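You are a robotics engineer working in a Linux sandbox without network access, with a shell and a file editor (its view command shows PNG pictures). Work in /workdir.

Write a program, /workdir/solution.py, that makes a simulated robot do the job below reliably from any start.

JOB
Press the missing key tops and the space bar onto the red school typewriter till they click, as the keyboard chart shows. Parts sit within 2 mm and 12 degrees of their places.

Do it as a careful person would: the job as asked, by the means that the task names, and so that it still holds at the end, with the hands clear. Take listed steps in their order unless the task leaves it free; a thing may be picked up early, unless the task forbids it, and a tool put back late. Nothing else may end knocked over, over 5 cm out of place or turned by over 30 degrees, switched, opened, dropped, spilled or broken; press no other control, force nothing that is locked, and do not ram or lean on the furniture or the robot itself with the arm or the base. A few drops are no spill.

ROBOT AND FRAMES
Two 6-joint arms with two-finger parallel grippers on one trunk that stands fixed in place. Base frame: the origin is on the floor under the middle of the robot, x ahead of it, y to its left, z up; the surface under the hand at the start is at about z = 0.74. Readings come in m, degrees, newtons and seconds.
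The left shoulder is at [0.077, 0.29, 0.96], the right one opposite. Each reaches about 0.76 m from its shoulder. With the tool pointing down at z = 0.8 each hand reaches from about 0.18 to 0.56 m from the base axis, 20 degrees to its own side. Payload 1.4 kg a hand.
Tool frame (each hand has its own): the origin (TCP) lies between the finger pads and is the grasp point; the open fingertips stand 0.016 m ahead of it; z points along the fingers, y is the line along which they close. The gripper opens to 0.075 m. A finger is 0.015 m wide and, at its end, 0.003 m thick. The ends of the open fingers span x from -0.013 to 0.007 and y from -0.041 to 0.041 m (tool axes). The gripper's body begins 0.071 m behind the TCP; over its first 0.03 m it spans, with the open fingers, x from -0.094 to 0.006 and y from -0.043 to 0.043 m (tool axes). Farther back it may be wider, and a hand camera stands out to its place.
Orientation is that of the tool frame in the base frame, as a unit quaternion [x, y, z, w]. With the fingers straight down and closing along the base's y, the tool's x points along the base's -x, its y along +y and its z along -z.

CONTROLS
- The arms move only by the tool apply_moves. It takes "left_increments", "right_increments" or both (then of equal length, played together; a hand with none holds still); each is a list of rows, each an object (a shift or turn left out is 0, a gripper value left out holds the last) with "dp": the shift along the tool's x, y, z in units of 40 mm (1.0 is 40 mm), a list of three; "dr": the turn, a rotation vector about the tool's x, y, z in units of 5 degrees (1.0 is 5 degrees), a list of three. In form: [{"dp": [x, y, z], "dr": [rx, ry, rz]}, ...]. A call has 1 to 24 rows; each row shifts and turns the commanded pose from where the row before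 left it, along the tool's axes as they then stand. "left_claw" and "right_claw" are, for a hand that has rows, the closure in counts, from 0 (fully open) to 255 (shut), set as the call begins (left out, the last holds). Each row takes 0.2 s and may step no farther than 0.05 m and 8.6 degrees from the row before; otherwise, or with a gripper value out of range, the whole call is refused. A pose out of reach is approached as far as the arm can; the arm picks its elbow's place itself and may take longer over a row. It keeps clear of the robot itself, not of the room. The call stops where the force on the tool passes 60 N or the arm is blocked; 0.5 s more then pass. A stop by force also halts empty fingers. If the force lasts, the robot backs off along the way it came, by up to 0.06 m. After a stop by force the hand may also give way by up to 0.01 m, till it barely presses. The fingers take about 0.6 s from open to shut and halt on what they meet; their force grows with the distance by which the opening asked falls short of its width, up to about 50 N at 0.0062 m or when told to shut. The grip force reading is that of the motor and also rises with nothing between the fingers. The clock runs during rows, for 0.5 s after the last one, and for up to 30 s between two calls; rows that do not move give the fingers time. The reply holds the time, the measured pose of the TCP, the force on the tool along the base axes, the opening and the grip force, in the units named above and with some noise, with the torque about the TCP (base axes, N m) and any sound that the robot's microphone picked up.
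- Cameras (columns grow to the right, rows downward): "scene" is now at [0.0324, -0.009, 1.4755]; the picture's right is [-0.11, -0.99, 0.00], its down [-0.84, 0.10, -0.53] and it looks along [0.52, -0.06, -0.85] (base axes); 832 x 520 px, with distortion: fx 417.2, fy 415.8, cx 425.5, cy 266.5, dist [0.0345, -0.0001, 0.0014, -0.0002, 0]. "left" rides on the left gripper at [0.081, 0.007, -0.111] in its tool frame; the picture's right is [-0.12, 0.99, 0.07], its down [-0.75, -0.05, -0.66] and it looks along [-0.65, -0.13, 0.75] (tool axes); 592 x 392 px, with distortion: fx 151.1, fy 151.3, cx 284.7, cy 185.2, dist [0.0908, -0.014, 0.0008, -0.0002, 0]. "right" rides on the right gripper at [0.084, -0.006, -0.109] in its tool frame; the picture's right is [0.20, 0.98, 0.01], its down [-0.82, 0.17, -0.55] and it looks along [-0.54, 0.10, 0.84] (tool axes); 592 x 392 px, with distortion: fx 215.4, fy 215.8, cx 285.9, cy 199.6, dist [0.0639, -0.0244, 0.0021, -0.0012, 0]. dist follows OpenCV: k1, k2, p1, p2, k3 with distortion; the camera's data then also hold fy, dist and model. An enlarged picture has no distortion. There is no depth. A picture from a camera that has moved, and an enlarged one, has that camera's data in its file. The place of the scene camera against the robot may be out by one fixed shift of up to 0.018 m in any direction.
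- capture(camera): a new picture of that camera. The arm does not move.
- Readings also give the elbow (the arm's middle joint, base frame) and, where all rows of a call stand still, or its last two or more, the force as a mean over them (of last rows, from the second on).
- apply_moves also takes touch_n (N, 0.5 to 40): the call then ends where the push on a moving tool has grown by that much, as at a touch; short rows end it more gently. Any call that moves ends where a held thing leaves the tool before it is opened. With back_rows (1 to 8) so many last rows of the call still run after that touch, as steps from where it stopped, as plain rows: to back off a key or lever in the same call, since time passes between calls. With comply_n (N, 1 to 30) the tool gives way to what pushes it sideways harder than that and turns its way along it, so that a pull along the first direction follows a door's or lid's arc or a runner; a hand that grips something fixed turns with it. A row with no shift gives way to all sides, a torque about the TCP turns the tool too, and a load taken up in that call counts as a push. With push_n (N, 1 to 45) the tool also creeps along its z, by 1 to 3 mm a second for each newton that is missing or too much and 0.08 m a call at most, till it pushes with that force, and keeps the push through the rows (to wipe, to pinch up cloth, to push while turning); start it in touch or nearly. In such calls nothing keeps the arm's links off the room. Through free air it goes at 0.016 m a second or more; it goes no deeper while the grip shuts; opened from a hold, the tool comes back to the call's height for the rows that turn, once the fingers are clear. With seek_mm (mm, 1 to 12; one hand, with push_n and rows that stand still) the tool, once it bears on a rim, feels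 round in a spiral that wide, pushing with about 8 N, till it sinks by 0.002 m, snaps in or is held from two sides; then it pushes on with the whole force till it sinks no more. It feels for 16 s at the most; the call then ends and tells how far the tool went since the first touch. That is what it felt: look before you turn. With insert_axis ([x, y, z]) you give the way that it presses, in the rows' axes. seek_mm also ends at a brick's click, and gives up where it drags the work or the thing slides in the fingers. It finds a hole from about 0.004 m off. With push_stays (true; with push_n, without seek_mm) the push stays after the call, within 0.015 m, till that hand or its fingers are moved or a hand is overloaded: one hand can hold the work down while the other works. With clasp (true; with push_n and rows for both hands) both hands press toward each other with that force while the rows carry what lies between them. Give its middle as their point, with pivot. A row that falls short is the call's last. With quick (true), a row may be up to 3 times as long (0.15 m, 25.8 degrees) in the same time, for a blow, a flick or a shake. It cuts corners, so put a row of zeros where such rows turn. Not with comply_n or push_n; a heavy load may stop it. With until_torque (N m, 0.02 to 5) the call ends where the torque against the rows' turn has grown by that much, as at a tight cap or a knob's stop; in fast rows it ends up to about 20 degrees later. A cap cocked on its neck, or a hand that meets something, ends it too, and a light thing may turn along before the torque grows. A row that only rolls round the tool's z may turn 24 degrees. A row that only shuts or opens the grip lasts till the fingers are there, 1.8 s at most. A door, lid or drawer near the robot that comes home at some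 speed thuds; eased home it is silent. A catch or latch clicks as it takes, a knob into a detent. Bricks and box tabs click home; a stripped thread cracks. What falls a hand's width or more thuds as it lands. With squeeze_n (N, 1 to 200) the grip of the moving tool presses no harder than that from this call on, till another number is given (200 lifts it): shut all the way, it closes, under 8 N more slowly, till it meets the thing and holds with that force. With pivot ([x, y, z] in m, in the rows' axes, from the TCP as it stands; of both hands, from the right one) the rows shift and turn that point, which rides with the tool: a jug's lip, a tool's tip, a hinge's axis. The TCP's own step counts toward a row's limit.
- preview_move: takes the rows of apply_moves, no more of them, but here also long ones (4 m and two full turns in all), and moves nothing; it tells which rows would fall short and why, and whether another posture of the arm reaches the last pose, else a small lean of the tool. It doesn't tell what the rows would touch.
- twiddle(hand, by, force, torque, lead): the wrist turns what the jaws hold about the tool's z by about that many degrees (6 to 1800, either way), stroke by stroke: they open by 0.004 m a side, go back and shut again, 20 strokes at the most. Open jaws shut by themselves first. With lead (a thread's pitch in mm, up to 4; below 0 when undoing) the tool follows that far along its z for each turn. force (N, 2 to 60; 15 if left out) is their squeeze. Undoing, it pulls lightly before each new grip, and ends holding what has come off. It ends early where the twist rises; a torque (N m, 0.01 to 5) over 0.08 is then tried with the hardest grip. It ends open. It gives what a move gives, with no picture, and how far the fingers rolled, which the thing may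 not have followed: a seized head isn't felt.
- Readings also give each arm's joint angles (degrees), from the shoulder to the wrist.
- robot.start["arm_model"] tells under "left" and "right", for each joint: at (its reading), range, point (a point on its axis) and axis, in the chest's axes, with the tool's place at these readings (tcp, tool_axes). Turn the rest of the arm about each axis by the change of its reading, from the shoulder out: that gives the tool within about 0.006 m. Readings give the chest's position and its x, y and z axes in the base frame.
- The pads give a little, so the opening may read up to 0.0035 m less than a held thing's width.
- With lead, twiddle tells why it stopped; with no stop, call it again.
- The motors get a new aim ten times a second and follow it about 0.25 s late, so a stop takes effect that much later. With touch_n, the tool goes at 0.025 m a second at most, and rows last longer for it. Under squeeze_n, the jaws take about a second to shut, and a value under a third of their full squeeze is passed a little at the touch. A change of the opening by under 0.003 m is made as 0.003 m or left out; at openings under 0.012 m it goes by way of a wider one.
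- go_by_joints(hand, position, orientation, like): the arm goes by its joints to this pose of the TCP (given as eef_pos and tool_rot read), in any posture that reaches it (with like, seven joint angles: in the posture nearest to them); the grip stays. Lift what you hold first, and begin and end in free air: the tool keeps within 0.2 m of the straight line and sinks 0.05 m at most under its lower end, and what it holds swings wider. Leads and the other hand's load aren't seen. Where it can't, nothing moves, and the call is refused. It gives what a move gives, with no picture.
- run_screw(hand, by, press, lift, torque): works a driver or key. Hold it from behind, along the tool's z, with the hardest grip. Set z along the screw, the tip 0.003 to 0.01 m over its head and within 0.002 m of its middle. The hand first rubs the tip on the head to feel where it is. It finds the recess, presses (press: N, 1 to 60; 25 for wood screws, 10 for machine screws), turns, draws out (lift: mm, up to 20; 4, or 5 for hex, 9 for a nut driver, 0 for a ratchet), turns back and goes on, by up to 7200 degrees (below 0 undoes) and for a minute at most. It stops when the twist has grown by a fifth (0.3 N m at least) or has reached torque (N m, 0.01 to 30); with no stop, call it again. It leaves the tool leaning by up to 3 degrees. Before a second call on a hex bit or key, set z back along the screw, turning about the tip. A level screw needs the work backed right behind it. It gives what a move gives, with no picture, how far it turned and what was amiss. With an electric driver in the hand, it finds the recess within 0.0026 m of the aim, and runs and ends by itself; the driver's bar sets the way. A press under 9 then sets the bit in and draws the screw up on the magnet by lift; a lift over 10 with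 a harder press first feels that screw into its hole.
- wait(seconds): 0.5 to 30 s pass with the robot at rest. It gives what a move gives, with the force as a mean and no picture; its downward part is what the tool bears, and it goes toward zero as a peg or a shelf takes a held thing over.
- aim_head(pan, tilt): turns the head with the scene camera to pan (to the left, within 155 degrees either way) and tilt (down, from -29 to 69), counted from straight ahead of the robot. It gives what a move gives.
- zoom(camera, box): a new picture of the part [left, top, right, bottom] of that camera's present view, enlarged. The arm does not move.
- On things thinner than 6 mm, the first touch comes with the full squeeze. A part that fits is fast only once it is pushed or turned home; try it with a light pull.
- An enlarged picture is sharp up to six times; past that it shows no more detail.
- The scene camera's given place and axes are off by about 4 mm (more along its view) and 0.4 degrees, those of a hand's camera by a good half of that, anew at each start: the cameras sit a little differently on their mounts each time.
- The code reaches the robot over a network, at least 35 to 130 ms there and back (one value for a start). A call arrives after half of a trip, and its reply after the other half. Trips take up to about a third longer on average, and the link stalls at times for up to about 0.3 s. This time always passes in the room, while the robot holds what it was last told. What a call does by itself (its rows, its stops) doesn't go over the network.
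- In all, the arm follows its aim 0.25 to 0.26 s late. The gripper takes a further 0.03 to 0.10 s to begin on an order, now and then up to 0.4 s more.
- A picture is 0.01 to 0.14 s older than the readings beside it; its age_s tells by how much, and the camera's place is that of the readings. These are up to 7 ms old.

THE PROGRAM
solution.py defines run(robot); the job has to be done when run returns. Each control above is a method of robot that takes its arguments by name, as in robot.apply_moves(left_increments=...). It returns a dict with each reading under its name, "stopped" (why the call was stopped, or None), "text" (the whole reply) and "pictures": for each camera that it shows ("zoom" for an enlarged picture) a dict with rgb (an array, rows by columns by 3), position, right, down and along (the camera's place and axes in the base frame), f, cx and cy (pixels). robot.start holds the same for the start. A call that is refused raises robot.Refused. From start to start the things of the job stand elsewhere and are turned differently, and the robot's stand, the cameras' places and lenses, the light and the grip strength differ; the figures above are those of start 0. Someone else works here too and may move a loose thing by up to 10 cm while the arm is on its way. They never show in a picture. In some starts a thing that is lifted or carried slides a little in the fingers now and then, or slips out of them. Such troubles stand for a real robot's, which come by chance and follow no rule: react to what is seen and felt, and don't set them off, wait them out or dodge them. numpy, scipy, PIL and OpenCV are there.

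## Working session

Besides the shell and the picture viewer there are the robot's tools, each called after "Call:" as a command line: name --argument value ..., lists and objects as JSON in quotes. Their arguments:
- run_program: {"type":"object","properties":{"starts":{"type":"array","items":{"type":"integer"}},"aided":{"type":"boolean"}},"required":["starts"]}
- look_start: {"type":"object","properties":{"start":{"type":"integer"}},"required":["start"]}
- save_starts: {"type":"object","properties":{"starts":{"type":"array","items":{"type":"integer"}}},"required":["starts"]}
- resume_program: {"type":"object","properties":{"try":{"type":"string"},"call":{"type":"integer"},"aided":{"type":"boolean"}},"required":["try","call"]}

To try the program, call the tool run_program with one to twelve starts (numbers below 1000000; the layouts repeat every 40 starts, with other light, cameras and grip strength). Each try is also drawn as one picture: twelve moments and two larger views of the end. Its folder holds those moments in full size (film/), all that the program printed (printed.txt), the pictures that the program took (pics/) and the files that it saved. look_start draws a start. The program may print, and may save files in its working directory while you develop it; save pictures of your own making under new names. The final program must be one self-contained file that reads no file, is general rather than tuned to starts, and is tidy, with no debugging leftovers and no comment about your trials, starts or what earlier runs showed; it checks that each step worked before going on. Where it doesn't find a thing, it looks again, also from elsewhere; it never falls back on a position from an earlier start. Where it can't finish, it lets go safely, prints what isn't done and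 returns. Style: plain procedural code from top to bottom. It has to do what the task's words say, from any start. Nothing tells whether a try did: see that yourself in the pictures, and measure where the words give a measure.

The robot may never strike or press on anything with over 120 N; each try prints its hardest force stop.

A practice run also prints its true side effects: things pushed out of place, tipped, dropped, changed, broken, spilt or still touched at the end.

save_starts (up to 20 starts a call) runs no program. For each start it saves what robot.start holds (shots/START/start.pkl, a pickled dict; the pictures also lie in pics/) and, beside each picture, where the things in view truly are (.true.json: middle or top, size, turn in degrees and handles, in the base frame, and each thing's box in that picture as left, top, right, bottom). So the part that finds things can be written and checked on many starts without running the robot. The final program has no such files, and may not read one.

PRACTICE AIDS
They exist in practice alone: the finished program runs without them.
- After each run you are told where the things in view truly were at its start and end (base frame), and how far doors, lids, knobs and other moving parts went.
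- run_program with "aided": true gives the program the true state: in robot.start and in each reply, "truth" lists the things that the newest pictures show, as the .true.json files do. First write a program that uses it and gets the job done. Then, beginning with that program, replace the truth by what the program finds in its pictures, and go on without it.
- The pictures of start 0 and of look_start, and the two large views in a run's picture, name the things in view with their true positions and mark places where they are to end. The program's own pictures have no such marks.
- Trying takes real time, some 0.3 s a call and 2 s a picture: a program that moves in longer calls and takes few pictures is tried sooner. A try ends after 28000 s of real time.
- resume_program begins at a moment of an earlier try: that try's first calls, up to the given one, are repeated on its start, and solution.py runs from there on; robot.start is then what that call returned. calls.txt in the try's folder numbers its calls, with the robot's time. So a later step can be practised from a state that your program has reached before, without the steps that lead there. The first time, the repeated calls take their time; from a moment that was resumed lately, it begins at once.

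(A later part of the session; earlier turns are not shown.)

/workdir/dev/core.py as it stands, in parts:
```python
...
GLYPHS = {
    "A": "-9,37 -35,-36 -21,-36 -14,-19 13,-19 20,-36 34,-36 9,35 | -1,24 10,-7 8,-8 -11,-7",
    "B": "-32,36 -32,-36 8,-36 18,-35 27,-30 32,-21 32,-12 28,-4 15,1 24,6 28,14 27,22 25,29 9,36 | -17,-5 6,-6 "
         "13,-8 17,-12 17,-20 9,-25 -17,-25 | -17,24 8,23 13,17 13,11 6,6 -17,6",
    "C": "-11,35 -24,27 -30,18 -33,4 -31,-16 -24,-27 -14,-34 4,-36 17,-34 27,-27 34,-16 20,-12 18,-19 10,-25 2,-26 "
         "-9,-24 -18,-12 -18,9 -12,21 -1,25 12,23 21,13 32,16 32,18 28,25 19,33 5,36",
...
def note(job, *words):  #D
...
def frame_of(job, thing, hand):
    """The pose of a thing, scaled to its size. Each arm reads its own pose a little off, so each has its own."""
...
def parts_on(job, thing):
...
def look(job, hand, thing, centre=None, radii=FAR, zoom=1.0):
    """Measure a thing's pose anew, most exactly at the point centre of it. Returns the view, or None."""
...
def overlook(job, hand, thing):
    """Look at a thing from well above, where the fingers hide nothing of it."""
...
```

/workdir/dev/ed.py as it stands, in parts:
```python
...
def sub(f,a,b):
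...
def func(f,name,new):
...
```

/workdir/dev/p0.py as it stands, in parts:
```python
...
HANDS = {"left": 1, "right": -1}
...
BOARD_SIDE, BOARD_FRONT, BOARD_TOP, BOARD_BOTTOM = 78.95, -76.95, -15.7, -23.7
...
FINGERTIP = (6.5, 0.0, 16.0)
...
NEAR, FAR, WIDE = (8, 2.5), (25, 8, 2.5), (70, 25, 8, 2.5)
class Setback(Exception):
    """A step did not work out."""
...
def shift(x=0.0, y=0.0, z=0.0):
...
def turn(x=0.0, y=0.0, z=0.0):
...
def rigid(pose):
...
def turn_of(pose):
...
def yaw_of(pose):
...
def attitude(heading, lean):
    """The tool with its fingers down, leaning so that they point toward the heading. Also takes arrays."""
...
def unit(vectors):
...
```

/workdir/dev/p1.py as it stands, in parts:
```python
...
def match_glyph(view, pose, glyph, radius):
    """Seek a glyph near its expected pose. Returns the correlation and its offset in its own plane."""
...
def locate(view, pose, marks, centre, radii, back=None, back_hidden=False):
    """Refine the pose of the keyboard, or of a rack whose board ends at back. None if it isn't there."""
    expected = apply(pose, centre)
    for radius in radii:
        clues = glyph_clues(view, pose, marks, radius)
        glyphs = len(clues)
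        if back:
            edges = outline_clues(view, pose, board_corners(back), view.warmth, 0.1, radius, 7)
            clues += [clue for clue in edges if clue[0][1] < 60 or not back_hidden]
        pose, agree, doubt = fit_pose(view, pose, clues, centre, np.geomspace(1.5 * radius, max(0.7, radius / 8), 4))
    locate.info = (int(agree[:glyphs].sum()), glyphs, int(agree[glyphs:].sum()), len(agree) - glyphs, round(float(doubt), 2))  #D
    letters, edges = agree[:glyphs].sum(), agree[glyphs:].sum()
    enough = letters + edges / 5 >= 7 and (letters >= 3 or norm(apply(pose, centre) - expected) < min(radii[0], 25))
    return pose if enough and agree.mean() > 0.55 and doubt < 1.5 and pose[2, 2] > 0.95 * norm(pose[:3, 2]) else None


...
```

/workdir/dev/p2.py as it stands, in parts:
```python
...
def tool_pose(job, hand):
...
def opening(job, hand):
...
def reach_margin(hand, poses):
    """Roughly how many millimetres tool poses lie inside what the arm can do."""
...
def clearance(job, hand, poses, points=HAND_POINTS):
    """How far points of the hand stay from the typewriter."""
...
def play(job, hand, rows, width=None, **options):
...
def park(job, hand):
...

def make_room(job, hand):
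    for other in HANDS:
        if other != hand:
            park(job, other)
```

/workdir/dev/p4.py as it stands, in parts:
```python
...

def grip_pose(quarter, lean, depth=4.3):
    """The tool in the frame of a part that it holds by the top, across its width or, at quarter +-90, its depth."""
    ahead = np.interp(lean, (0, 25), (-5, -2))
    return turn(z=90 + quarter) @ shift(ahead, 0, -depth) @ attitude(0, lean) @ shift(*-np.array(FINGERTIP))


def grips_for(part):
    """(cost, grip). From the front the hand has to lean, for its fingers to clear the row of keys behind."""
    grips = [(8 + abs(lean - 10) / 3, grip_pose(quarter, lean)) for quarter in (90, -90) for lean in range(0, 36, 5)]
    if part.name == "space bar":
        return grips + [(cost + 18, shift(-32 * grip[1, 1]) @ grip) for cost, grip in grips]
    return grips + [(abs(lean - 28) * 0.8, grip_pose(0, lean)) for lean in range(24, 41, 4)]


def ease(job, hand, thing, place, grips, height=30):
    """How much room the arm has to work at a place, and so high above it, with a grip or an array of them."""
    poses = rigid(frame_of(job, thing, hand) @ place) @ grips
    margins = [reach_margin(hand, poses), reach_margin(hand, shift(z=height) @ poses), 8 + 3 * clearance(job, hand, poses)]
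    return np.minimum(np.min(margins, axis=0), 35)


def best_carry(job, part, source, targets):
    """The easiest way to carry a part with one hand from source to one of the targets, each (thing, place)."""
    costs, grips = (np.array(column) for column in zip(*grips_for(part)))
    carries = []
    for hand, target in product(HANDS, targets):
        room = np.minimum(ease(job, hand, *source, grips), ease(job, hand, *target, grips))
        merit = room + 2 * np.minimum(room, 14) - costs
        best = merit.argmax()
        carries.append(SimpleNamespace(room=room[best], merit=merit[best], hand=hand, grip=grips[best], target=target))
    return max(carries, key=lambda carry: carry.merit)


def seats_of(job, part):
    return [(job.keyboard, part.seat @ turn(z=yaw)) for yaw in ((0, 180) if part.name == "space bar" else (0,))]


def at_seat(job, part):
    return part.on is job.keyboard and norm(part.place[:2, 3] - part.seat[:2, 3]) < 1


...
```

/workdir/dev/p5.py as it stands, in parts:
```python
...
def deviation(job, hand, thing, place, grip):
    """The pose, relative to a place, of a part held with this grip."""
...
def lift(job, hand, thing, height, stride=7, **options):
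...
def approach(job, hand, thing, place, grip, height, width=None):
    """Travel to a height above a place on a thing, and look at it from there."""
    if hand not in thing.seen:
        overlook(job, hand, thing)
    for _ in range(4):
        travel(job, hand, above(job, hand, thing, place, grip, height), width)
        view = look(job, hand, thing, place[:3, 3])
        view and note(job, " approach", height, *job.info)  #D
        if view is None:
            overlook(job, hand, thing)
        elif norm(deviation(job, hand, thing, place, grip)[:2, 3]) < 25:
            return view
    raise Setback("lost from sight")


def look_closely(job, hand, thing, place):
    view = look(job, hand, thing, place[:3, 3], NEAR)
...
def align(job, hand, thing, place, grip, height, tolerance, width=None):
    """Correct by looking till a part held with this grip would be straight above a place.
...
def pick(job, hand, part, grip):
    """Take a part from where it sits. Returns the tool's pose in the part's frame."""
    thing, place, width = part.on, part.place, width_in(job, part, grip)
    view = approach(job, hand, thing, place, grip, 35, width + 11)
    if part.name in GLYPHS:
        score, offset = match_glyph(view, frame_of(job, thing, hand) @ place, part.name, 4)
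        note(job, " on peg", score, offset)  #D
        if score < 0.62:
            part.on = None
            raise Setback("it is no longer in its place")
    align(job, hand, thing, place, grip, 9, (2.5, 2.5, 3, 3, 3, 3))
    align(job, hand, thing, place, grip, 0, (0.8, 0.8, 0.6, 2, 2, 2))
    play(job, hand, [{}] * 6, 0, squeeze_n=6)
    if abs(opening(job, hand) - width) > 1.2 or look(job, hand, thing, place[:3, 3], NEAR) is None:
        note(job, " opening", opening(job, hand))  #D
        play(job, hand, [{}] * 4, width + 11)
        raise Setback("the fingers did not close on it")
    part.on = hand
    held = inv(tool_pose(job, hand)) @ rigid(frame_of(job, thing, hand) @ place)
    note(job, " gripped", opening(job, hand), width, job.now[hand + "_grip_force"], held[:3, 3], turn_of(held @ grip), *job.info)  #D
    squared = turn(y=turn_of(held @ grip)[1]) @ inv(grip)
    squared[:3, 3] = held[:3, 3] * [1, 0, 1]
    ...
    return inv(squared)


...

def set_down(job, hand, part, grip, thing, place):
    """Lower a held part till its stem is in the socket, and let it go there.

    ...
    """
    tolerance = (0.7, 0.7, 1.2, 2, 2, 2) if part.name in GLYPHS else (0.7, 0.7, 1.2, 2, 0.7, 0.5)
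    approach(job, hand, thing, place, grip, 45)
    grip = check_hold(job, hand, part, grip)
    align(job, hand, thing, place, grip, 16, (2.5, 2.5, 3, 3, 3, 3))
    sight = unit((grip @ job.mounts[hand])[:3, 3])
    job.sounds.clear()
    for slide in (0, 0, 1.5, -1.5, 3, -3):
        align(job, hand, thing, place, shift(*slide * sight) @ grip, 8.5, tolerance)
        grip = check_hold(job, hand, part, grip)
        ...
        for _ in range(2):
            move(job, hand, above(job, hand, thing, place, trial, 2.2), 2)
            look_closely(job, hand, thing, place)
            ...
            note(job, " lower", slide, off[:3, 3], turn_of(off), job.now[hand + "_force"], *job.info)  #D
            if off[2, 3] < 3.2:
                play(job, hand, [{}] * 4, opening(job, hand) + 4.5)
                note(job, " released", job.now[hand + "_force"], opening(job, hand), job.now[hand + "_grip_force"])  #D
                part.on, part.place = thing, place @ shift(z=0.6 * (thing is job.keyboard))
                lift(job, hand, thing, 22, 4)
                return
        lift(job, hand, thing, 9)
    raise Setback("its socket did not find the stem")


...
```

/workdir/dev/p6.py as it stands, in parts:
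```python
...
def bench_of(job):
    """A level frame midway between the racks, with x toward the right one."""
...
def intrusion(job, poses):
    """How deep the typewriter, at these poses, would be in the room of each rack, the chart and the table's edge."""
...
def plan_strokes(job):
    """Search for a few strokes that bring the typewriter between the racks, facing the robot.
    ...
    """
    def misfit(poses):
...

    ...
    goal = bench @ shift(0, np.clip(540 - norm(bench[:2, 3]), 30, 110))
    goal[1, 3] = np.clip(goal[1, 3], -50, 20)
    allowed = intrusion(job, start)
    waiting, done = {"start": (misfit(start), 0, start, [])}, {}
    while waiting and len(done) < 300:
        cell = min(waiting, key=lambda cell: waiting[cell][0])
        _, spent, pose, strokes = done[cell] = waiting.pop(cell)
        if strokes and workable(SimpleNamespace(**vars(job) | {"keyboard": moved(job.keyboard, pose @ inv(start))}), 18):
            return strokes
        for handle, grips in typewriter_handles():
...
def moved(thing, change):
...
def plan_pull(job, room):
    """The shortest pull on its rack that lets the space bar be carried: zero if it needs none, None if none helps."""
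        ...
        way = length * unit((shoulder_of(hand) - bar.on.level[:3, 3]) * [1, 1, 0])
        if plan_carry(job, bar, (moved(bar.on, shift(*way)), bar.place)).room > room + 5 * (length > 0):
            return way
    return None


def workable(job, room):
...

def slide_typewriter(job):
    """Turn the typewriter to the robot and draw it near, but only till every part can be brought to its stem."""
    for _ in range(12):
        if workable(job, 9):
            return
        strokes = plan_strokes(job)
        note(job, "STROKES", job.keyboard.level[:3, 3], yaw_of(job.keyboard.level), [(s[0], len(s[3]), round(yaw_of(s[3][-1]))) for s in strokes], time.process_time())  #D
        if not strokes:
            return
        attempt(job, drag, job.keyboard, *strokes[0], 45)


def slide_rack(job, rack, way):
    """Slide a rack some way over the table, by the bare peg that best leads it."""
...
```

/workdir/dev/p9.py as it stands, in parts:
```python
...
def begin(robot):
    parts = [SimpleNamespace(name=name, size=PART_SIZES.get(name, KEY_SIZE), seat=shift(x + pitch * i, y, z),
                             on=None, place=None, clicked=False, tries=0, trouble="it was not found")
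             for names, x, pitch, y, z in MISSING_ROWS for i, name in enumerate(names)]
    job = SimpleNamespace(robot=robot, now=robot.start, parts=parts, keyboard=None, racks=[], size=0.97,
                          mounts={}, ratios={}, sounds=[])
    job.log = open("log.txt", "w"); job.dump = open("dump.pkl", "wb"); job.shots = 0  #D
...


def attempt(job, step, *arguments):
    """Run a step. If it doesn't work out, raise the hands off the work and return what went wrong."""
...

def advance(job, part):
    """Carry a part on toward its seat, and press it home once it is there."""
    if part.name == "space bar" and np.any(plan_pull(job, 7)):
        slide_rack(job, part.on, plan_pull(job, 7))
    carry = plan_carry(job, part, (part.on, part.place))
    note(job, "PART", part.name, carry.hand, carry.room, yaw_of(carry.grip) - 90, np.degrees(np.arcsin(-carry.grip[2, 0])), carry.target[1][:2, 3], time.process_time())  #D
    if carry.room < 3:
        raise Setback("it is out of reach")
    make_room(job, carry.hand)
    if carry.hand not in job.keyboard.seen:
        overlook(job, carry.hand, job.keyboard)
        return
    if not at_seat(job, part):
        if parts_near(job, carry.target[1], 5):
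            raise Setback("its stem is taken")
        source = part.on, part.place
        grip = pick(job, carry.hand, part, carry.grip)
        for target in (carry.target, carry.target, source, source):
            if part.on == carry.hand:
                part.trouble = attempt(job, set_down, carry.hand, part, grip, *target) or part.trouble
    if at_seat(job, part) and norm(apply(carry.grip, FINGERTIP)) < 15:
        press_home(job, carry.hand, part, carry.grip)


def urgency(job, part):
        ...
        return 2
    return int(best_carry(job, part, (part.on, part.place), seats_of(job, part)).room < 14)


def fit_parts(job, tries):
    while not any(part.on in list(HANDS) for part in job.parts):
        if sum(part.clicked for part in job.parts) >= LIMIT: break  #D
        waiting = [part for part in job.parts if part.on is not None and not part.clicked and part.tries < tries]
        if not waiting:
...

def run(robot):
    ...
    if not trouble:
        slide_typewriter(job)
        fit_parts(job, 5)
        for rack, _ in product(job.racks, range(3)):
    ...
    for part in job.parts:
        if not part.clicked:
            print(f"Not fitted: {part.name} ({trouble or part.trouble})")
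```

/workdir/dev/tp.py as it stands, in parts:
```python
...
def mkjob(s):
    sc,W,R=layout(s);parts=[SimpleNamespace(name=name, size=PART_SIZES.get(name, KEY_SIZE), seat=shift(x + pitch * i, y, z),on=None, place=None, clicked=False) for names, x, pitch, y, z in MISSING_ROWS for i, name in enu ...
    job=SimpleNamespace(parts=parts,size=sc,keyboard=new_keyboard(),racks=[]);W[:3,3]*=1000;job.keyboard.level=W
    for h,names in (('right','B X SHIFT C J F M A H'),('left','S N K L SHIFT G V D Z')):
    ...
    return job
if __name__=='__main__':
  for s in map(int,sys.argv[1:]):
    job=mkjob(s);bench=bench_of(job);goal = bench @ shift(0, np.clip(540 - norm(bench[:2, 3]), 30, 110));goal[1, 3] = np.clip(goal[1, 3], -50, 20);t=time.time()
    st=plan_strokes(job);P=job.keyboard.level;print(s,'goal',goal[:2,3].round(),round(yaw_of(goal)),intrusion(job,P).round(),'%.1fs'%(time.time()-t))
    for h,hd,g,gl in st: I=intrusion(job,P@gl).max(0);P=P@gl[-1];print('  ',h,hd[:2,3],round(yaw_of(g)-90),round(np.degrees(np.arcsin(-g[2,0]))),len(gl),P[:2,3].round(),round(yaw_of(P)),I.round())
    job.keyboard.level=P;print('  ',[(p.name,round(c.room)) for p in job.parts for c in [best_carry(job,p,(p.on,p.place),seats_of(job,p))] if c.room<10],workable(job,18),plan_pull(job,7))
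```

```bash
cd /workdir && python3 - <<'E'
import sys; sys.path.insert(0,'dev')
from ed import *
sub('dev/p1.py','''            clues += [clue for clue in edges if clue[0][1] < 60 or not back_hidden]''','''            clues += [clue for clue in edges if clue[0][2] > BOARD_TOP - 1 and (clue[0][1] < 60 or not back_hidden)]''')
s=open('dev/p4.py').read()
s=s[:s.index('def grip_pose')]+'''def grip_pose(quarter, lean, depth=4.3):
    """The tool in the frame of a part that it holds by the top, across its width or, at quarter +-90, its depth."""
    ahead = np.interp(lean, (0, 25), (-5, -2)) if depth else -2
    return turn(z=90 + quarter) @ shift(ahead, 0, -depth) @ attitude(0, lean) @ shift(*-np.array(FINGERTIP))


def grips_for(part):
    """(cost, grip). From the front the hand has to lean, for its fingers to clear the row of keys behind."""
    grips = [(8 + abs(lean - 10) / 3, grip_pose(quarter, lean)) for quarter in (90, -90) for lean in range(0, 36, 5)]
    if part.name == "space bar":
        return grips + [(cost + 18, shift(-32 * grip[1, 1]) @ grip) for cost, grip in grips]
    return grips + [(abs(lean - 28) * 0.8, grip_pose(0, lean)) for lean in range(24, 41, 4)]


def presses_for(part):
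    """(cost, pose of the shut fingers). The wrist is soft: at a lean far from 13, a press shoves the typewriter away."""
    stances = list(product((90, -90), range(5, 36, 5))) + list(product((0,), range(24 if part.name in GLYPHS else 8, 41, 4)))
    return [((lean - 13) ** 2 / 12 + abs(quarter) / 6, grip_pose(quarter, lean, 0)) for quarter, lean in stances]


def ease(job, hand, thing, place, grips, height=30):
    """How much room the arm has to work at a place, and so high above it, with a grip or an array of them."""
    poses = rigid(frame_of(job, thing, hand) @ place) @ grips
    margins = [reach_margin(hand, poses), reach_margin(hand, shift(z=height) @ poses), 8 + 3 * clearance(job, hand, poses)]
    return np.minimum(np.min(margins, axis=0), 35)


def best_hold(job, options, source, targets):
    """The hand and the grip, of (cost, grip) options, that best reach source and a target, each (thing, place)."""
    costs, grips = (np.array(column) for column in zip(*options))
    holds = []
    for hand, target in product(HANDS, targets):
        room = np.minimum(ease(job, hand, *source, grips), ease(job, hand, *target, grips))
        merit = room + 2 * np.minimum(room, 14) - costs + 3 * (hand == job.working)
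        best = merit.argmax()
        holds.append(SimpleNamespace(room=room[best], merit=merit[best], hand=hand, grip=grips[best], target=target))
    return max(holds, key=lambda hold: hold.merit)


def seats_of(job, part):
    return [(job.keyboard, part.seat @ turn(z=yaw)) for yaw in ((0, 180) if part.name == "space bar" else (0,))]


def at_seat(job, part):
    return part.on is job.keyboard and norm(part.place[:3, 3] - part.seat[:3, 3]) < 1


def parts_near(job, place, span):
    """The parts on the keyboard that sit on a stem, or within a span of it in its row."""
    return [part for part in parts_on(job, job.keyboard) if norm((part.place - place)[:2, 3] * (1, 3)) < span]


def direct_carry(job, part, source):
    return best_hold(job, grips_for(part), source, seats_of(job, part))


def plan_carry(job, part):
    """Straight to the part's seat if one hand can do that, else to a lone bare stem, for the other hand to go on."""
    source = part.on, part.place
    plans = [direct_carry(job, part, source)]
    if part.name in GLYPHS and plans[0].room < (3 if part.on is job.keyboard else 12):
        for other in job.parts:
            if other.name in list("ZXCVBNSDFGHJK") and other is not part and not parts_near(job, other.seat, 25):
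                first = best_hold(job, grips_for(part), source, seats_of(job, other))
                second = direct_carry(job, part, first.target)
                first.room, first.merit = min(first.room, second.room), min(first.merit, second.merit) - 8
                plans.append(first)
    return max(plans, key=lambda plan: plan.merit)
'''
open('dev/p4.py','w').write(s)
func('dev/p2.py','make_room','''
def make_room(job, hand):
    job.working = hand
    for other in HANDS:
        if other != hand:
            park(job, other)
''')
sub('dev/p9.py','ratios={}','ratios={}, working=None')
# align: give up when resting on something
sub('dev/p5.py','''            return view
    raise Setback("the hand could not be brought to its place")''','''            return view
        if off[2, 3] > 2 and job.now[hand + "_force"][2] > 9:
            note(job, " blocked", job.now[hand + "_force"])  #D
            break
    raise Setback("the hand could not be brought to its place")''')
sub('dev/p5.py','''    view = approach(job, hand, thing, place, grip, 35, width + 11)
''','''    spare = 7 if thing is job.keyboard else 11
    view = approach(job, hand, thing, place, grip, 35, width + spare)
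''')
sub('dev/p5.py','9, (2.5, 2.5, 3, 3, 3, 3))\n    align(job, hand, thing, place, grip, 0','9, (spare / 4.4, spare / 4.4, 3, 3, 3, 3))\n    align(job, hand, thing, place, grip, 0')
sub('dev/p5.py','[{}] * 4, width + 11)','[{}] * 4, width + spare)')
sub('dev/p5.py','''def set_down(''','''def release(job, hand):
    """Open the fingers a little, but not so far that they would wedge between neighbouring keys and pull them off."""
    wanted = opening(job, hand) + 4.5
    play(job, hand, [{}] * 4, wanted)
    if opening(job, hand) < wanted - 1.6:
        note(job, " wedged", wanted, opening(job, hand), job.now[hand + "_grip_force"])  #D
        play(job, hand, [{}] * 4, opening(job, hand) - 0.3)
    note(job, " released", job.now[hand + "_force"], opening(job, hand), job.now[hand + "_grip_force"])  #D


def set_down(''')
sub('dev/p5.py','''    tolerance = (0.7, 0.7, 1.2, 2, 2, 2) if part.name in GLYPHS else (0.7, 0.7, 1.2, 2, 0.7, 0.5)
''','''    tolerance = (0.7, 0.7, 1.2, 2, 2, 2) if part.name in GLYPHS else (0.7, 0.7, 1.2, 2, 0.7, 0.5)
    aim, deep = (2.2, 3.2) if part.name in GLYPHS else (0.6, 2.3)
''')
sub('dev/p5.py','trial, 2.2), 2)','trial, aim), 2)')
sub('dev/p5.py','''            if off[2, 3] < 3.2:
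                play(job, hand, [{}] * 4, opening(job, hand) + 4.5)
                note(job, " released", job.now[hand + "_force"], opening(job, hand), job.now[hand + "_grip_force"])  #D
''','''            if off[2, 3] < deep:
                release(job, hand)
''')
sub('dev/p5.py','''    job.sounds.clear()
''','')
sub('dev/p5.py','''                lift(job, hand, thing, 22, 4)
''','''                lift(job, hand, thing, 22, 4)
                listen(job, part)
''')
sub('dev/p5.py','''def release(''','''def listen(job, part):
    """A snap tells that a part went home. After a pop, it and its neighbours have to be pressed again."""
    heard = " ".join(job.sounds)
    job.sounds.clear()
    if "pop" in heard:
        for other in parts_near(job, part.place, 70):
            other.clicked = other.pressed = False
    elif "snap" in heard and at_seat(job, part):
        part.clicked = True


def release(''')
sub('dev/p5.py','''    approach(job, hand, thing, place, grip, 45)
    grip = check_hold''','''    job.sounds.clear()
    approach(job, hand, thing, place, grip, 45)
    grip = check_hold''')
func('dev/p5.py','press_home','''
def press_home(job, hand, part, tips):
    """Press a part that sits on its stem with the shut fingertips, harder and harder, till it clicks."""
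    keyboard = job.keyboard
    view = approach(job, hand, keyboard, part.place, tips, 22, width=0)
    if part.name in GLYPHS:
        score, offset = match_glyph(view, frame_of(job, keyboard, hand) @ part.place, part.name, 4)
        note(job, " sits #%d" % job.shots, score, offset)  #D
        if score < 0.62:
            part.on = None
            raise Setback("it fell off its stem")
    for force in (20, 30, 40):
        align(job, hand, keyboard, part.place, tips, 6, (1.5, 1.5, 3, 4, 4, 4))
        down = -unit(frame_of(job, keyboard, hand)[:3, 2]) @ tool_pose(job, hand)[:3, :3]
        play(job, hand, [{"dp": (down * force / 320).tolist()}] * 16, touch_n=force)
        seen = look(job, hand, keyboard, part.place[:3, 3], NEAR)
        height = deviation(job, hand, keyboard, part.place, tips)[2, 3]
        off = deviation(job, hand, keyboard, part.place, tips); note(job, " pushed", off[:3, 3], turn_of(off), job.now[hand + "_force"], force, *job.info)  #D
        lift(job, hand, keyboard, 30 + force / 2, 10)
        listen(job, part)
        part.pressed = part.clicked or bool(seen and force == 40 and -2 < height < 0.4)
        if part.pressed:
            break
        if seen and height > 3:
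            part.place = part.place @ shift(z=height)
            raise Setback("it lies on top of its stem")
    view = look(job, hand, keyboard, part.place[:3, 3], NEAR)  #D
    note(job, " SEATED", part.name.split()[-1], part.clicked, *(match_glyph(view, frame_of(job, keyboard, hand) @ part.place, part.name, 5) if part.name in GLYPHS and view else (1,)), *job.info)  #D
    if not part.pressed:
        raise Setback("it did not click")
''')
sub('dev/p5.py','thing, place @ shift(z=0.6 * (thing is job.keyboard))','thing, place')
sub('dev/p9.py','clicked=False,','clicked=False, pressed=False,')
func('dev/p9.py','advance','''
def advance(job, part):
    """Carry a part on toward its seat, or press it home if it is there."""
    if part.name == "space bar" and np.any(plan_pull(job, 7)):
        slide_rack(job, part.on, plan_pull(job, 7))
    source = part.on, part.place
    hold = best_hold(job, presses_for(part), source, [source]) if at_seat(job, part) else plan_carry(job, part)
    note(job, "PRESS" if at_seat(job, part) else "PART", part.name, hold.hand, hold.room, yaw_of(hold.grip) - 90, np.degrees(np.arcsin(-hold.grip[2, 0])), hold.target[1][:2, 3], time.process_time())  #D
    if hold.room < 3:
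        raise Setback("it is out of reach")
    make_room(job, hold.hand)
    if hold.hand not in job.keyboard.seen:
        overlook(job, hold.hand, job.keyboard)
    elif at_seat(job, part):
        press_home(job, hold.hand, part, hold.grip)
    elif any(other is not part for other in parts_near(job, hold.target[1], 5)):
        raise Setback("its stem is taken")
    else:
        grip = pick(job, hold.hand, part, hold.grip)
        for target in (hold.target, hold.target, source, source):
            if part.on == hold.hand:
                part.trouble = attempt(job, set_down, hold.hand, part, grip, *target) or part.trouble
''')
sub('dev/p9.py','best_carry(job, part, (part.on, part.place), seats_of(job, part)).room < 14','direct_carry(job, part, (part.on, part.place)).room < 12')
sub('dev/p9.py','sum(part.clicked for','sum(part.pressed for')
sub('dev/p9.py','and not part.clicked and','and not part.pressed and')
sub('dev/p9.py','if not part.clicked:','if not part.pressed:')
sub('dev/p9.py','fit_parts(job, 5)','fit_parts(job, 8)')
sub('dev/p6.py','plan_carry(job, bar, (moved','direct_carry(job, bar, (moved')
func('dev/p6.py','workable','''
def awkwardness(job):
    """How many keys would have to change hands. A part that cannot be brought at all counts for two."""
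    keys = [part for part in job.parts[1:] if part.on is not None and not at_seat(job, part)]
    relayed = [part for part in keys if direct_carry(job, part, (part.on, part.place)).room < 12]
    return len(relayed) + sum(plan_carry(job, part).room < 9 for part in relayed) + 2 * (plan_pull(job, 9) is None)
''')
func('dev/p6.py','slide_typewriter','''
def slide_typewriter(job):
    """If the hands cannot work on the typewriter as it stands, turn it to the robot and draw it near."""
    for done in range(14):
        turned = abs(yaw_of(inv(bench_of(job)) @ job.keyboard.level)) > 35
        strokes = plan_strokes(job) if awkwardness(job) + turned > (done == 0) else []
        note(job, "STROKES", job.keyboard.level[:3, 3], yaw_of(job.keyboard.level), [(s[0], len(s[3]), round(yaw_of(s[3][-1]))) for s in strokes], awkwardness(job), time.process_time())  #D
        if not strokes:
            return
        attempt(job, drag, job.keyboard, *strokes[0], 45)
''')
sub('dev/p6.py','''        if strokes and workable(SimpleNamespace(**vars(job) | {"keyboard": moved(job.keyboard, pose @ inv(start))}), 18):
''','''        if misfit(pose) < misfit(goal) + 5:
''')
sub('dev/p6.py','''    goal[1, 3] = np.clip(goal[1, 3], -50, 20)
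''','''    goal[1, 3] = 0.75 * bench[1, 3]
''')
sub('dev/p6.py','len(done) < 300','len(done) < 150')
E
python3 dev/build.py; cd dev; python3 - <<'E'
s=open('tp.py').read()
s=s[:s.index("if __name__")]+'''if __name__=='__main__':
  for s in map(int,sys.argv[1:]):
    job=mkjob(s);t=time.time();P=job.keyboard.level;out=[];a0=awkwardness(job)
    for done in range(8):
        turned = abs(yaw_of(inv(bench_of(job)) @ job.keyboard.level)) > 35
        st = plan_strokes(job) if awkwardness(job) + turned > (done == 0) else []
        if not st: break
        h,hd,g,gl=st[0];I=intrusion(job,P@gl).max(0);P=P@gl[-1];job.keyboard.level=P
        out.append('%s%d q%d l%d n%d>(%d,%d,%d) i%d'%(h[0],hd[0,3],round(yaw_of(g)-90),round(np.degrees(np.arcsin(-g[2,0]))),len(gl),*P[:2,3],yaw_of(P)+90,I.max()))
    if a0:print(s,a0,*out,[(p.name,round(c.room)) for p in job.parts for c in [direct_carry(job,p,(p.on,p.place))] if c.room<12],plan_pull(job,7),'%.0fs'%(time.time()-t))
'''
s=s.replace("racks=[]);W","racks=[],working=None);W")
open('tp.py','w').write(s)
E
python3 tp.py $(seq 0 16) $(seq 18 39)
```

```text
3 20 l8 q90 l40 n10>(480,88,-53) i18 r8 q90 l40 n10>(418,16,-11) i10 l8 q-90 l40 n2>(449,24,-17) i0 [] [-0.  0.  0.] 3s
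4 1 [('A', 5)] [-0.  0.  0.] 0s
8 4 r8 q90 l40 n5>(569,-62,-15) i22 [] [-0.  0.  0.] 1s
9 1 [('L', 10)] [-0.  0.  0.] 0s
10 3 l8 q-90 l40 n3>(556,73,-11) i2 [('F', 7), ('A', -17)] [-0.  0.  0.] 1s
14 5 [('space bar', 9), ('B', 5), ('C', -16), ('X', -27), ('F', 3), ('A', 4)] [-0.  0.  0.] 1s
15 2 l8 q-90 l40 n3>(569,-2,-9) i6 [] [-0.  0.  0.] 0s
16 34 l8 q90 l40 n10>(598,42,-47) i0 l8 q90 l40 n3>(565,34,-34) i0 l8 q-90 l20 n5>(563,-16,-14) i5 [('space bar', 12)] [-0.  0.  0.] 4s
18 1 [('L', 0)] [-0.  0.  0.] 0s
19 38 [('space bar', -170), ('SHIFT', -234), ('M', -188), ('N', -192), ('B', -167), ('V', -185), ('C', -148), ('X', -139), ('Z', -130), ('SHIFT', -147), ('L', -210), ('K', -181), ('J', -170), ('H', -159), ('G', -149), ('F', -140), ('D', -152), ('S', -172), ('A', -112)] None 2s
20 4 r8 q90 l40 n5>(565,-70,-10) i40 [('space bar', 6)] [-13.44  21.08   0.  ] 1s
21 4 l8 q-90 l40 n2>(647,-32,7) i0 l8 q-90 l40 n5>(548,-46,7) i8 [('space bar', 5)] [-14.32  20.5    0.  ] 1s
23 3 r8 q90 l40 n6>(549,-90,-2) i11 [('space bar', -8)] [-24.71   3.83   0.  ] 1s
24 18 l8 q-90 l40 n6>(583,78,12) i5 [('space bar', -50)] [-78.88 -13.34   0.  ] 1s
27 33 l8 q90 l50 n4>(703,37,256) i8 l8 q90 l50 n8>(637,-34,-74) i11 l8 q90 l40 n5>(577,-1,-55) i0 l8 q90 l40 n2>(604,-18,-61) i0 l8 q90 l40 n3>(640,-35,-72) i0 l8 q90 l40 n2>(628,2,-72) i0 l8 q90 l40 n3>(595,9,-60) i0 l8 q90 l40 n3>(579,-16,-47) i0 [('X', 6), ('A', -21)] [-0.  0.  0.] 16s
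28 4 l8 q-90 l40 n4>(563,-66,2) i33 [('space bar', -10), ('L', 4)] [-24.77   3.41   0.  ] 1s
29 4 r8 q90 l40 n4>(574,-77,-6) i5 [] [-0.  0.  0.] 1s
30 4 l8 q-90 l40 n7>(531,121,2) i0 l8 q-90 l40 n10>(705,113,24) i0 l8 q-90 l40 n4>(667,60,36) i0 l8 q-90 l40 n8>(545,59,11) i14 [('space bar', 9)] [-0.  0.  0.] 4s
32 2 l8 q-90 l40 n3>(562,-53,16) i15 [('space bar', -26), ('L', -1)] [-44.91   2.86   0.  ] 1s
33 38 [('space bar', -108), ('SHIFT', -151), ('M', -129), ('N', -99), ('B', -152), ('V', -115), ('C', -159), ('X', -182), ('Z', -141), ('SHIFT', -153), ('L', -66), ('K', -73), ('J', -147), ('H', -159), ('G', -95), ('F', -166), ('D', -112), ('S', -121), ('A', -164)] None 3s
34 1 [('Z', 12)] [-0.  0.  0.] 1s
37 33 l8 q90 l40 n10>(547,2,-49) i0 l8 q90 l10 n6>(557,-70,-27) i0 [] [-0.  0.  0.] 4s
```

```bash
cd /workdir && wc -l dev/p*.py && cat dev/p0.py dev/p2.py
```

```text
  149 dev/p0.py
  201 dev/p1.py
  130 dev/p2.py
  207 dev/p3.py
   70 dev/p4.py
  189 dev/p5.py
  154 dev/p6.py
   94 dev/p9.py
 1194 total
"""Fit the missing key tops and the space bar to the school typewriter.

The hand cameras locate the keyboard and the racks by their lettering, and every approach is
corrected from those pictures. Lengths are in millimetres, angles in degrees, poses are 4 x 4.
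A thing's own frame has x to the right, y to its back and z up. A part's frame lies in its top face.
"""
from functools import lru_cache
from itertools import product
from types import SimpleNamespace

import cv2
import numpy as np
from numpy.linalg import inv, norm
from scipy.ndimage import minimum_filter
from scipy.optimize import linear_sum_assignment
from scipy.spatial.transform import Rotation
import pickle, time  #D
np.set_printoptions(suppress=True, linewidth=200, precision=2)  #D

LIMIT = 99  #D
HANDS = {"left": 1, "right": -1}

# Outlines of the lettering, in tenths of a millimetre from the middle of a key.
@GLYPHS
GLYPHS["fingertips"] = "-12,0 12,0 21,13 35,100 -35,100 -21,13"
GLYPH_FIELDS = {"SHIFT": (7.0, 2.8), "fingertips": (8.0, 5.0)}

# Rows of the keyboard: legends, x of the first key, pitch, y, z.
FITTED_ROWS = [
    (list("234567890"), -77.7, 18.49, -48.75, 66.4),
    (list("QWERTYUIOP") + ["half"], -87.1, 18.39, -67.8, 57.45),
    ([";", "cent"], 83.1, 17.95, -86.35, 48.5),
    ([",", "/"], 55.5, 36.75, -105.25, 39.5),
]
MISSING_ROWS = [
    (["space bar"], 8.0, 0.0, -124.6, 37.0),
    (["SHIFT"], 111.05, 0.0, -106.2, 39.5),
    (list("MNBVCXZ"), 36.95, -18.49, -105.05, 39.5),
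    (["SHIFT"], -94.1, 0.0, -106.2, 39.5),
    (list("LKJHGFDSA"), 65.0, -18.13, -86.35, 48.5),
]
COLOURS = {"2QAZ0P": (205, 140, 138), "3WSX9OL": (195, 170, 62), "4EDC8IK": (105, 155, 98),
           "5RFV6TGB7YHNUJM": (110, 150, 185)}
IVORY, RED = (205, 200, 180), (150, 65, 60)
KEY_SIZE = (14.3, 13.0, 10.0)
PART_SIZES = {"SHIFT": (16.6, 14.0, 10.0), "space bar": (124.6, 15.0, 11.0)}

# Boxes round the typewriter: left, right, front, back, top.
TYPEWRITER_BOXES = [
    (-125, 140, -150, -75, 50),
    (-130, 145, -75, -35, 70),
    (-130, 145, -35, 55, 110),
    (-165, 175, 55, 148, 150),
    (-182, -140, 15, 55, 150),
]
# For sliding it: its outline, the middle of its front rim, and how its weight bears on the table.
FOOTPRINT = np.array([(x, y, 0) for x in np.linspace(-128, 142, 8) for y in np.linspace(-144, 140, 8)
                      if x in (-128, 142) or y in (-144, 140)])
CARRIAGE_CORNERS = np.array(list(product((-170, 0, 175), (55, 145), (0,))) + [(-128, -144, 0), (142, -144, 0)])
FRONT_RIM = (8.0, -139.5, 26.0)
WEIGHT_CENTRE, FEET_RADIUS = (5.0, 10.0), 133.0

# The racks: pegs, label, and the board's half width, front, top, bottom and back without and with the bar.
PEGS = [(47.63 * column, 41.69 * row, 0.0) for row in (1, 0, -1) for column in (-1, 0, 1)]
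BAR_PEGS, PEG_TOP = (0.0, 83.5, 1.0), -5.5
LABEL = list(zip("KEYTOPS", (-20.67, -13.92, -7.54, 0.84, 7.52, 14.58, 21.0)))
LABEL_Y, LABEL_Z, LABEL_SIZE = -69.5, -15.35, 0.885
BOARD_SIDE, BOARD_FRONT, BOARD_TOP, BOARD_BOTTOM = 78.95, -76.95, -15.7, -23.7
BOARD_BACKS = (70.9, 100.3)

# The corner of the fingertips that faces the camera, in the tool frame.
FINGERTIP = (6.5, 0.0, 16.0)
# Points on the gripper's body, wrist and camera that have to stay off the typewriter.
HAND_POINTS = np.array(list(product((6, -45, -90), (-65, -30, 0, 30, 65), (-68,)))
                       + list(product((-10, -80), (-35, 35), (-130, -190)))
                       + list(product((65, 100), (-20, 20), (-95, -125))), float)

# How far from their expected places marks are sought, pass by pass.
NEAR, FAR, WIDE = (8, 2.5), (25, 8, 2.5), (70, 25, 8, 2.5)


class Setback(Exception):
    """A step did not work out."""


# ---------------------------------------------------------------- geometry

def shift(x=0.0, y=0.0, z=0.0):
    pose = np.eye(4)
    pose[:3, 3] = x, y, z
    return pose


def turn(x=0.0, y=0.0, z=0.0):
    pose = np.eye(4)
    pose[:3, :3] = cv2.Rodrigues(np.radians([x, y, z]))[0]
    return pose


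def scaled(factor):
    return np.diag([factor, factor, factor, 1.0])


def rigid(pose):
    return pose @ scaled(1 / norm(pose[:3, 0]))


def turn_of(pose):
    return Rotation.from_matrix(pose[:3, :3]).as_rotvec(degrees=True)


def yaw_of(pose):
    return np.degrees(np.arctan2(-pose[0, 1], pose[1, 1]))


def bearing_of(vectors):
    return np.degrees(np.arctan2(vectors[..., 1], vectors[..., 0]))


def attitude(heading, lean):
    """The tool with its fingers down, leaning so that they point toward the heading. Also takes arrays."""
    angles = np.stack(np.broadcast_arrays(heading, 180 - np.asarray(lean)), axis=-1)
    poses = np.tile(np.eye(4), (angles.size // 2, 1, 1))
    poses[:, :3, :3] = Rotation.from_euler("ZY", angles.reshape(-1, 2), degrees=True).as_matrix()
    return poses.reshape(*angles.shape[:-1], 4, 4)


def apply(matrix, points):
    return np.asarray(points, float) @ matrix[:3, :3].T + matrix[:3, 3]


def project(matrix, points):
    rays = apply(matrix, points)
    return rays[..., :2] / np.maximum(rays[..., 2:], 1e-3)


def unit(vectors):
    return vectors / norm(vectors, axis=-1, keepdims=True)


def dot(first, second):
    return (first * second).sum(axis=-1)


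def carried(poses, points):
    """Where points of the hand are, for any array of tool poses."""
    return points @ np.swapaxes(poses[..., :3, :3], -1, -2) + poses[..., None, :3, 3]


# ---------------------------------------------------------------- moving the arms

def tool_pose(job, hand):
    pose = shift(*1000 * np.array(job.now[hand + "_eef_pos"]))
    pose[:3, :3] = Rotation.from_quat(job.now[hand + "_tool_rot"]).as_matrix()
    return pose


def opening(job, hand):
    return 1000 * job.now[hand + "_width"]


def shoulder_of(hand):
    return np.array([60.0, 300.0 * HANDS[hand], 960.0])


def reach_margin(hand, poses):
    """Roughly how many millimetres tool poses lie inside what the arm can do."""
    across, fingers = poses[..., :3, 0], poses[..., :3, 2]
    wrist = poses[..., :3, 3] - 166 * fingers - 45 * across - shoulder_of(hand)
    outward = unit(wrist * [1, 1, 0])
    normal = np.cross([0, 0, 1], outward)
    link = unit(fingers - normal * dot(fingers, normal)[..., None])
    radius, height = dot(wrist - 74 * link, outward) - 20, (wrist - 74 * link)[..., 2]
    upper, lower, span = 264.0, 252.3, np.hypot(radius, height)
    bend = np.arccos(np.clip((span ** 2 - upper ** 2 - lower ** 2) / (2 * upper * lower), -1, 1))
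    shoulder = np.arctan2(radius, height) - np.arctan2(lower * np.sin(bend), upper + lower * np.cos(bend))
    pitch = np.degrees(np.arctan2(dot(link, outward), link[..., 2]) % (2 * np.pi) - shoulder - bend) - 13.8
    level = np.cross(normal, link)
    roll = np.degrees(np.arctan2(dot(np.cross(level, across), fingers), dot(level, across)))
    x, y, z = np.moveaxis(carried(poses, HAND_POINTS), -1, 0)
    off_trunk = np.max([x - 160, abs(y) - 420, z - 880], axis=0).min(axis=-1)
    return np.min([upper + lower - span, span - 170, 2 * (88 - abs(pitch)), 2 * (118 - abs(roll)), 2 * off_trunk], axis=0)


def clearance(job, hand, poses, points=HAND_POINTS):
    """How far points of the hand stay from the typewriter."""
    if job.keyboard is None:
        return np.full(poses.shape[:-2], np.inf)
    x, y, z = np.moveaxis(carried(inv(frame_of(job, job.keyboard, hand)) @ poses, points), -1, 0)
    return np.min([np.max([left - x, x - right, front - y, y - back, z - top], axis=0).min(axis=-1)
                   for left, right, front, back, top in TYPEWRITER_BOXES], axis=0)


def play(job, hand, rows, width=None, **options):
    if width is not None:
        options[hand + "_claw"] = int(np.clip(round(255 * (1 - width / 75)), 0, 255))
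    for first in range(0, len(rows), 24):
        job.now = job.robot.apply_moves(**{hand + "_increments": rows[first:first + 24]}, **options)
        job.sounds.append(str(job.now.get("heard") or ""))
        extra = {k: v for k, v in job.now.items() if not k.startswith(("left_", "right_", "chest", "head", "stopped in", "stops so")) and k not in ("text", "pictures", "truth", "clock") and v is not None and "joints allow" not in k}  #D
        extra and note(job, "  !", str(extra).replace("the commanded pose is now the measured one", "").replace("the force on the tool changed by as much as was asked; the commanded pose now lies on the row's line, as far along as the tool got", "touch").replace("approached as far as the arm can", "")[:300])  #D
        if job.now["stopped"] or "out of reach" in job.now["text"]:
            break


def follow(job, hand, poses, width=None, **options):
    rows = []
    for before, after in zip([tool_pose(job, hand)] + poses, poses):
        step = inv(before) @ after
        rows.append({"dp": (step[:3, 3] / 40).tolist(), "dr": (turn_of(step) / 5).tolist()})
    play(job, hand, rows, width, **options)


def line(start, goal, stride):
    way, twist = goal[:3, 3] - start[:3, 3], turn_of(inv(start) @ goal)
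    count = int(max(norm(way) / stride, norm(twist) / 8)) + 1
    return [shift(*way * i / count) @ start @ turn(*twist * i / count) for i in range(1, count + 1)]


def move(job, hand, goal, stride=10, width=None, **options):
    follow(job, hand, line(tool_pose(job, hand), goal, stride), width, **options)


def plan_way(job, hand, start, goal):
    """Poses along the straight way, raised, drawn in and leaned wherever the typewriter or the arm's reach ask for it."""
    ends = np.array([[*pose[:3, 3], yaw_of(pose), np.degrees(np.arctan2(-pose[2, 0], -pose[2, 2]))]
                     for pose in (start, goal)])
    way = ends[1] - ends[0]
    shares = np.pad(np.linspace(0, 1, int(max(norm(way[:3]) / 30, norm(way[3:]) / 6)) + 2), 7, mode="edge")
    straight = ends[0] + np.outer(shares, way)
    rise, pull, lean = np.mgrid[0:200:20, 0:140:20, -10:25:5]
    inward = unit((shoulder_of(hand) - straight[:, :3]) * [1, 1, 0])
    span = 65 if job.parts[0].on == hand else 12
    tips = np.array([(span * np.cos(angle) * side, 0, 22 + span * np.sin(angle) * side)
                     for side, angle in product((-1, -0.5, 0, 0.5, 1), -np.radians(ends[:, 4]))])
    lowest = min(start[2, 3], goal[2, 3], 810)
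    layers, totals = [], [np.where((rise == 0) & (pull == 0) & (lean == 0), 0, np.inf)]
    for (*place, heading, leaning), back, share in zip(straight, inward, shares):
        poses = attitude(heading, leaning + lean)
        poses[..., :3, 3] = place + pull[..., None] * back + rise[..., None] * [0, 0, 1]
        from_ends = np.minimum(*(norm(poses[..., :2, 3] - end[:2], axis=-1) + abs(heading - end[3]) for end in ends))
        room = clearance(job, hand, poses, np.vstack([HAND_POINTS, tips]))
        lacks = [3 * (12 - reach_margin(hand, poses)), np.minimum(20 + from_ends / 3, 40) - room,
                 lowest + np.minimum(from_ends / 3, 15) - poses[..., 2, 3]]
        cost = (np.maximum(lacks, 0) ** 2).sum(axis=0) + (rise + pull + 4 * abs(lean)) / 4
        layers.append(poses)
        totals.append(cost + minimum_filter(totals[-1], 3))
    slants = [turn_of(inv(attitude(*end[3:])) @ pose) for end, pose in zip(ends, (start, goal))]
    way, chosen = [goal], totals[0]
    for poses, total, share in zip(layers[::-1], totals[::-1], shares[::-1]):
        best = np.unravel_index((total + minimum_filter(chosen, 3)).argmin(), total.shape)
        chosen = np.full(total.shape, np.inf)
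        chosen[best] = 0
        way.append(poses[best] @ turn(*(1 - share) * slants[0] + share * slants[1]))
    return [start] + way[::-1]


def travel(job, hand, goal, width=None):
    """Go through the air, turning the hand by way of straight ahead."""
    way = plan_way(job, hand, tool_pose(job, hand), goal)
    follow(job, hand, [pose for before, after in zip(way, way[1:]) if not np.allclose(before, after)
                       for pose in line(before, after, 45)], width)
    if job.now["stopped"] or norm(tool_pose(job, hand)[:3, 3] - goal[:3, 3]) > 40:
        raise Setback("the hand did not get there")


def park(job, hand):
    goal = shift(280, 430 * HANDS[hand], 990) @ attitude(25 * HANDS[hand], 12)
    if norm(goal[:3, 3] - tool_pose(job, hand)[:3, 3]) > 40:
        travel(job, hand, goal)


def make_room(job, hand):
    job.working = hand
    for other in HANDS:
        if other != hand:
            park(job, other)
```

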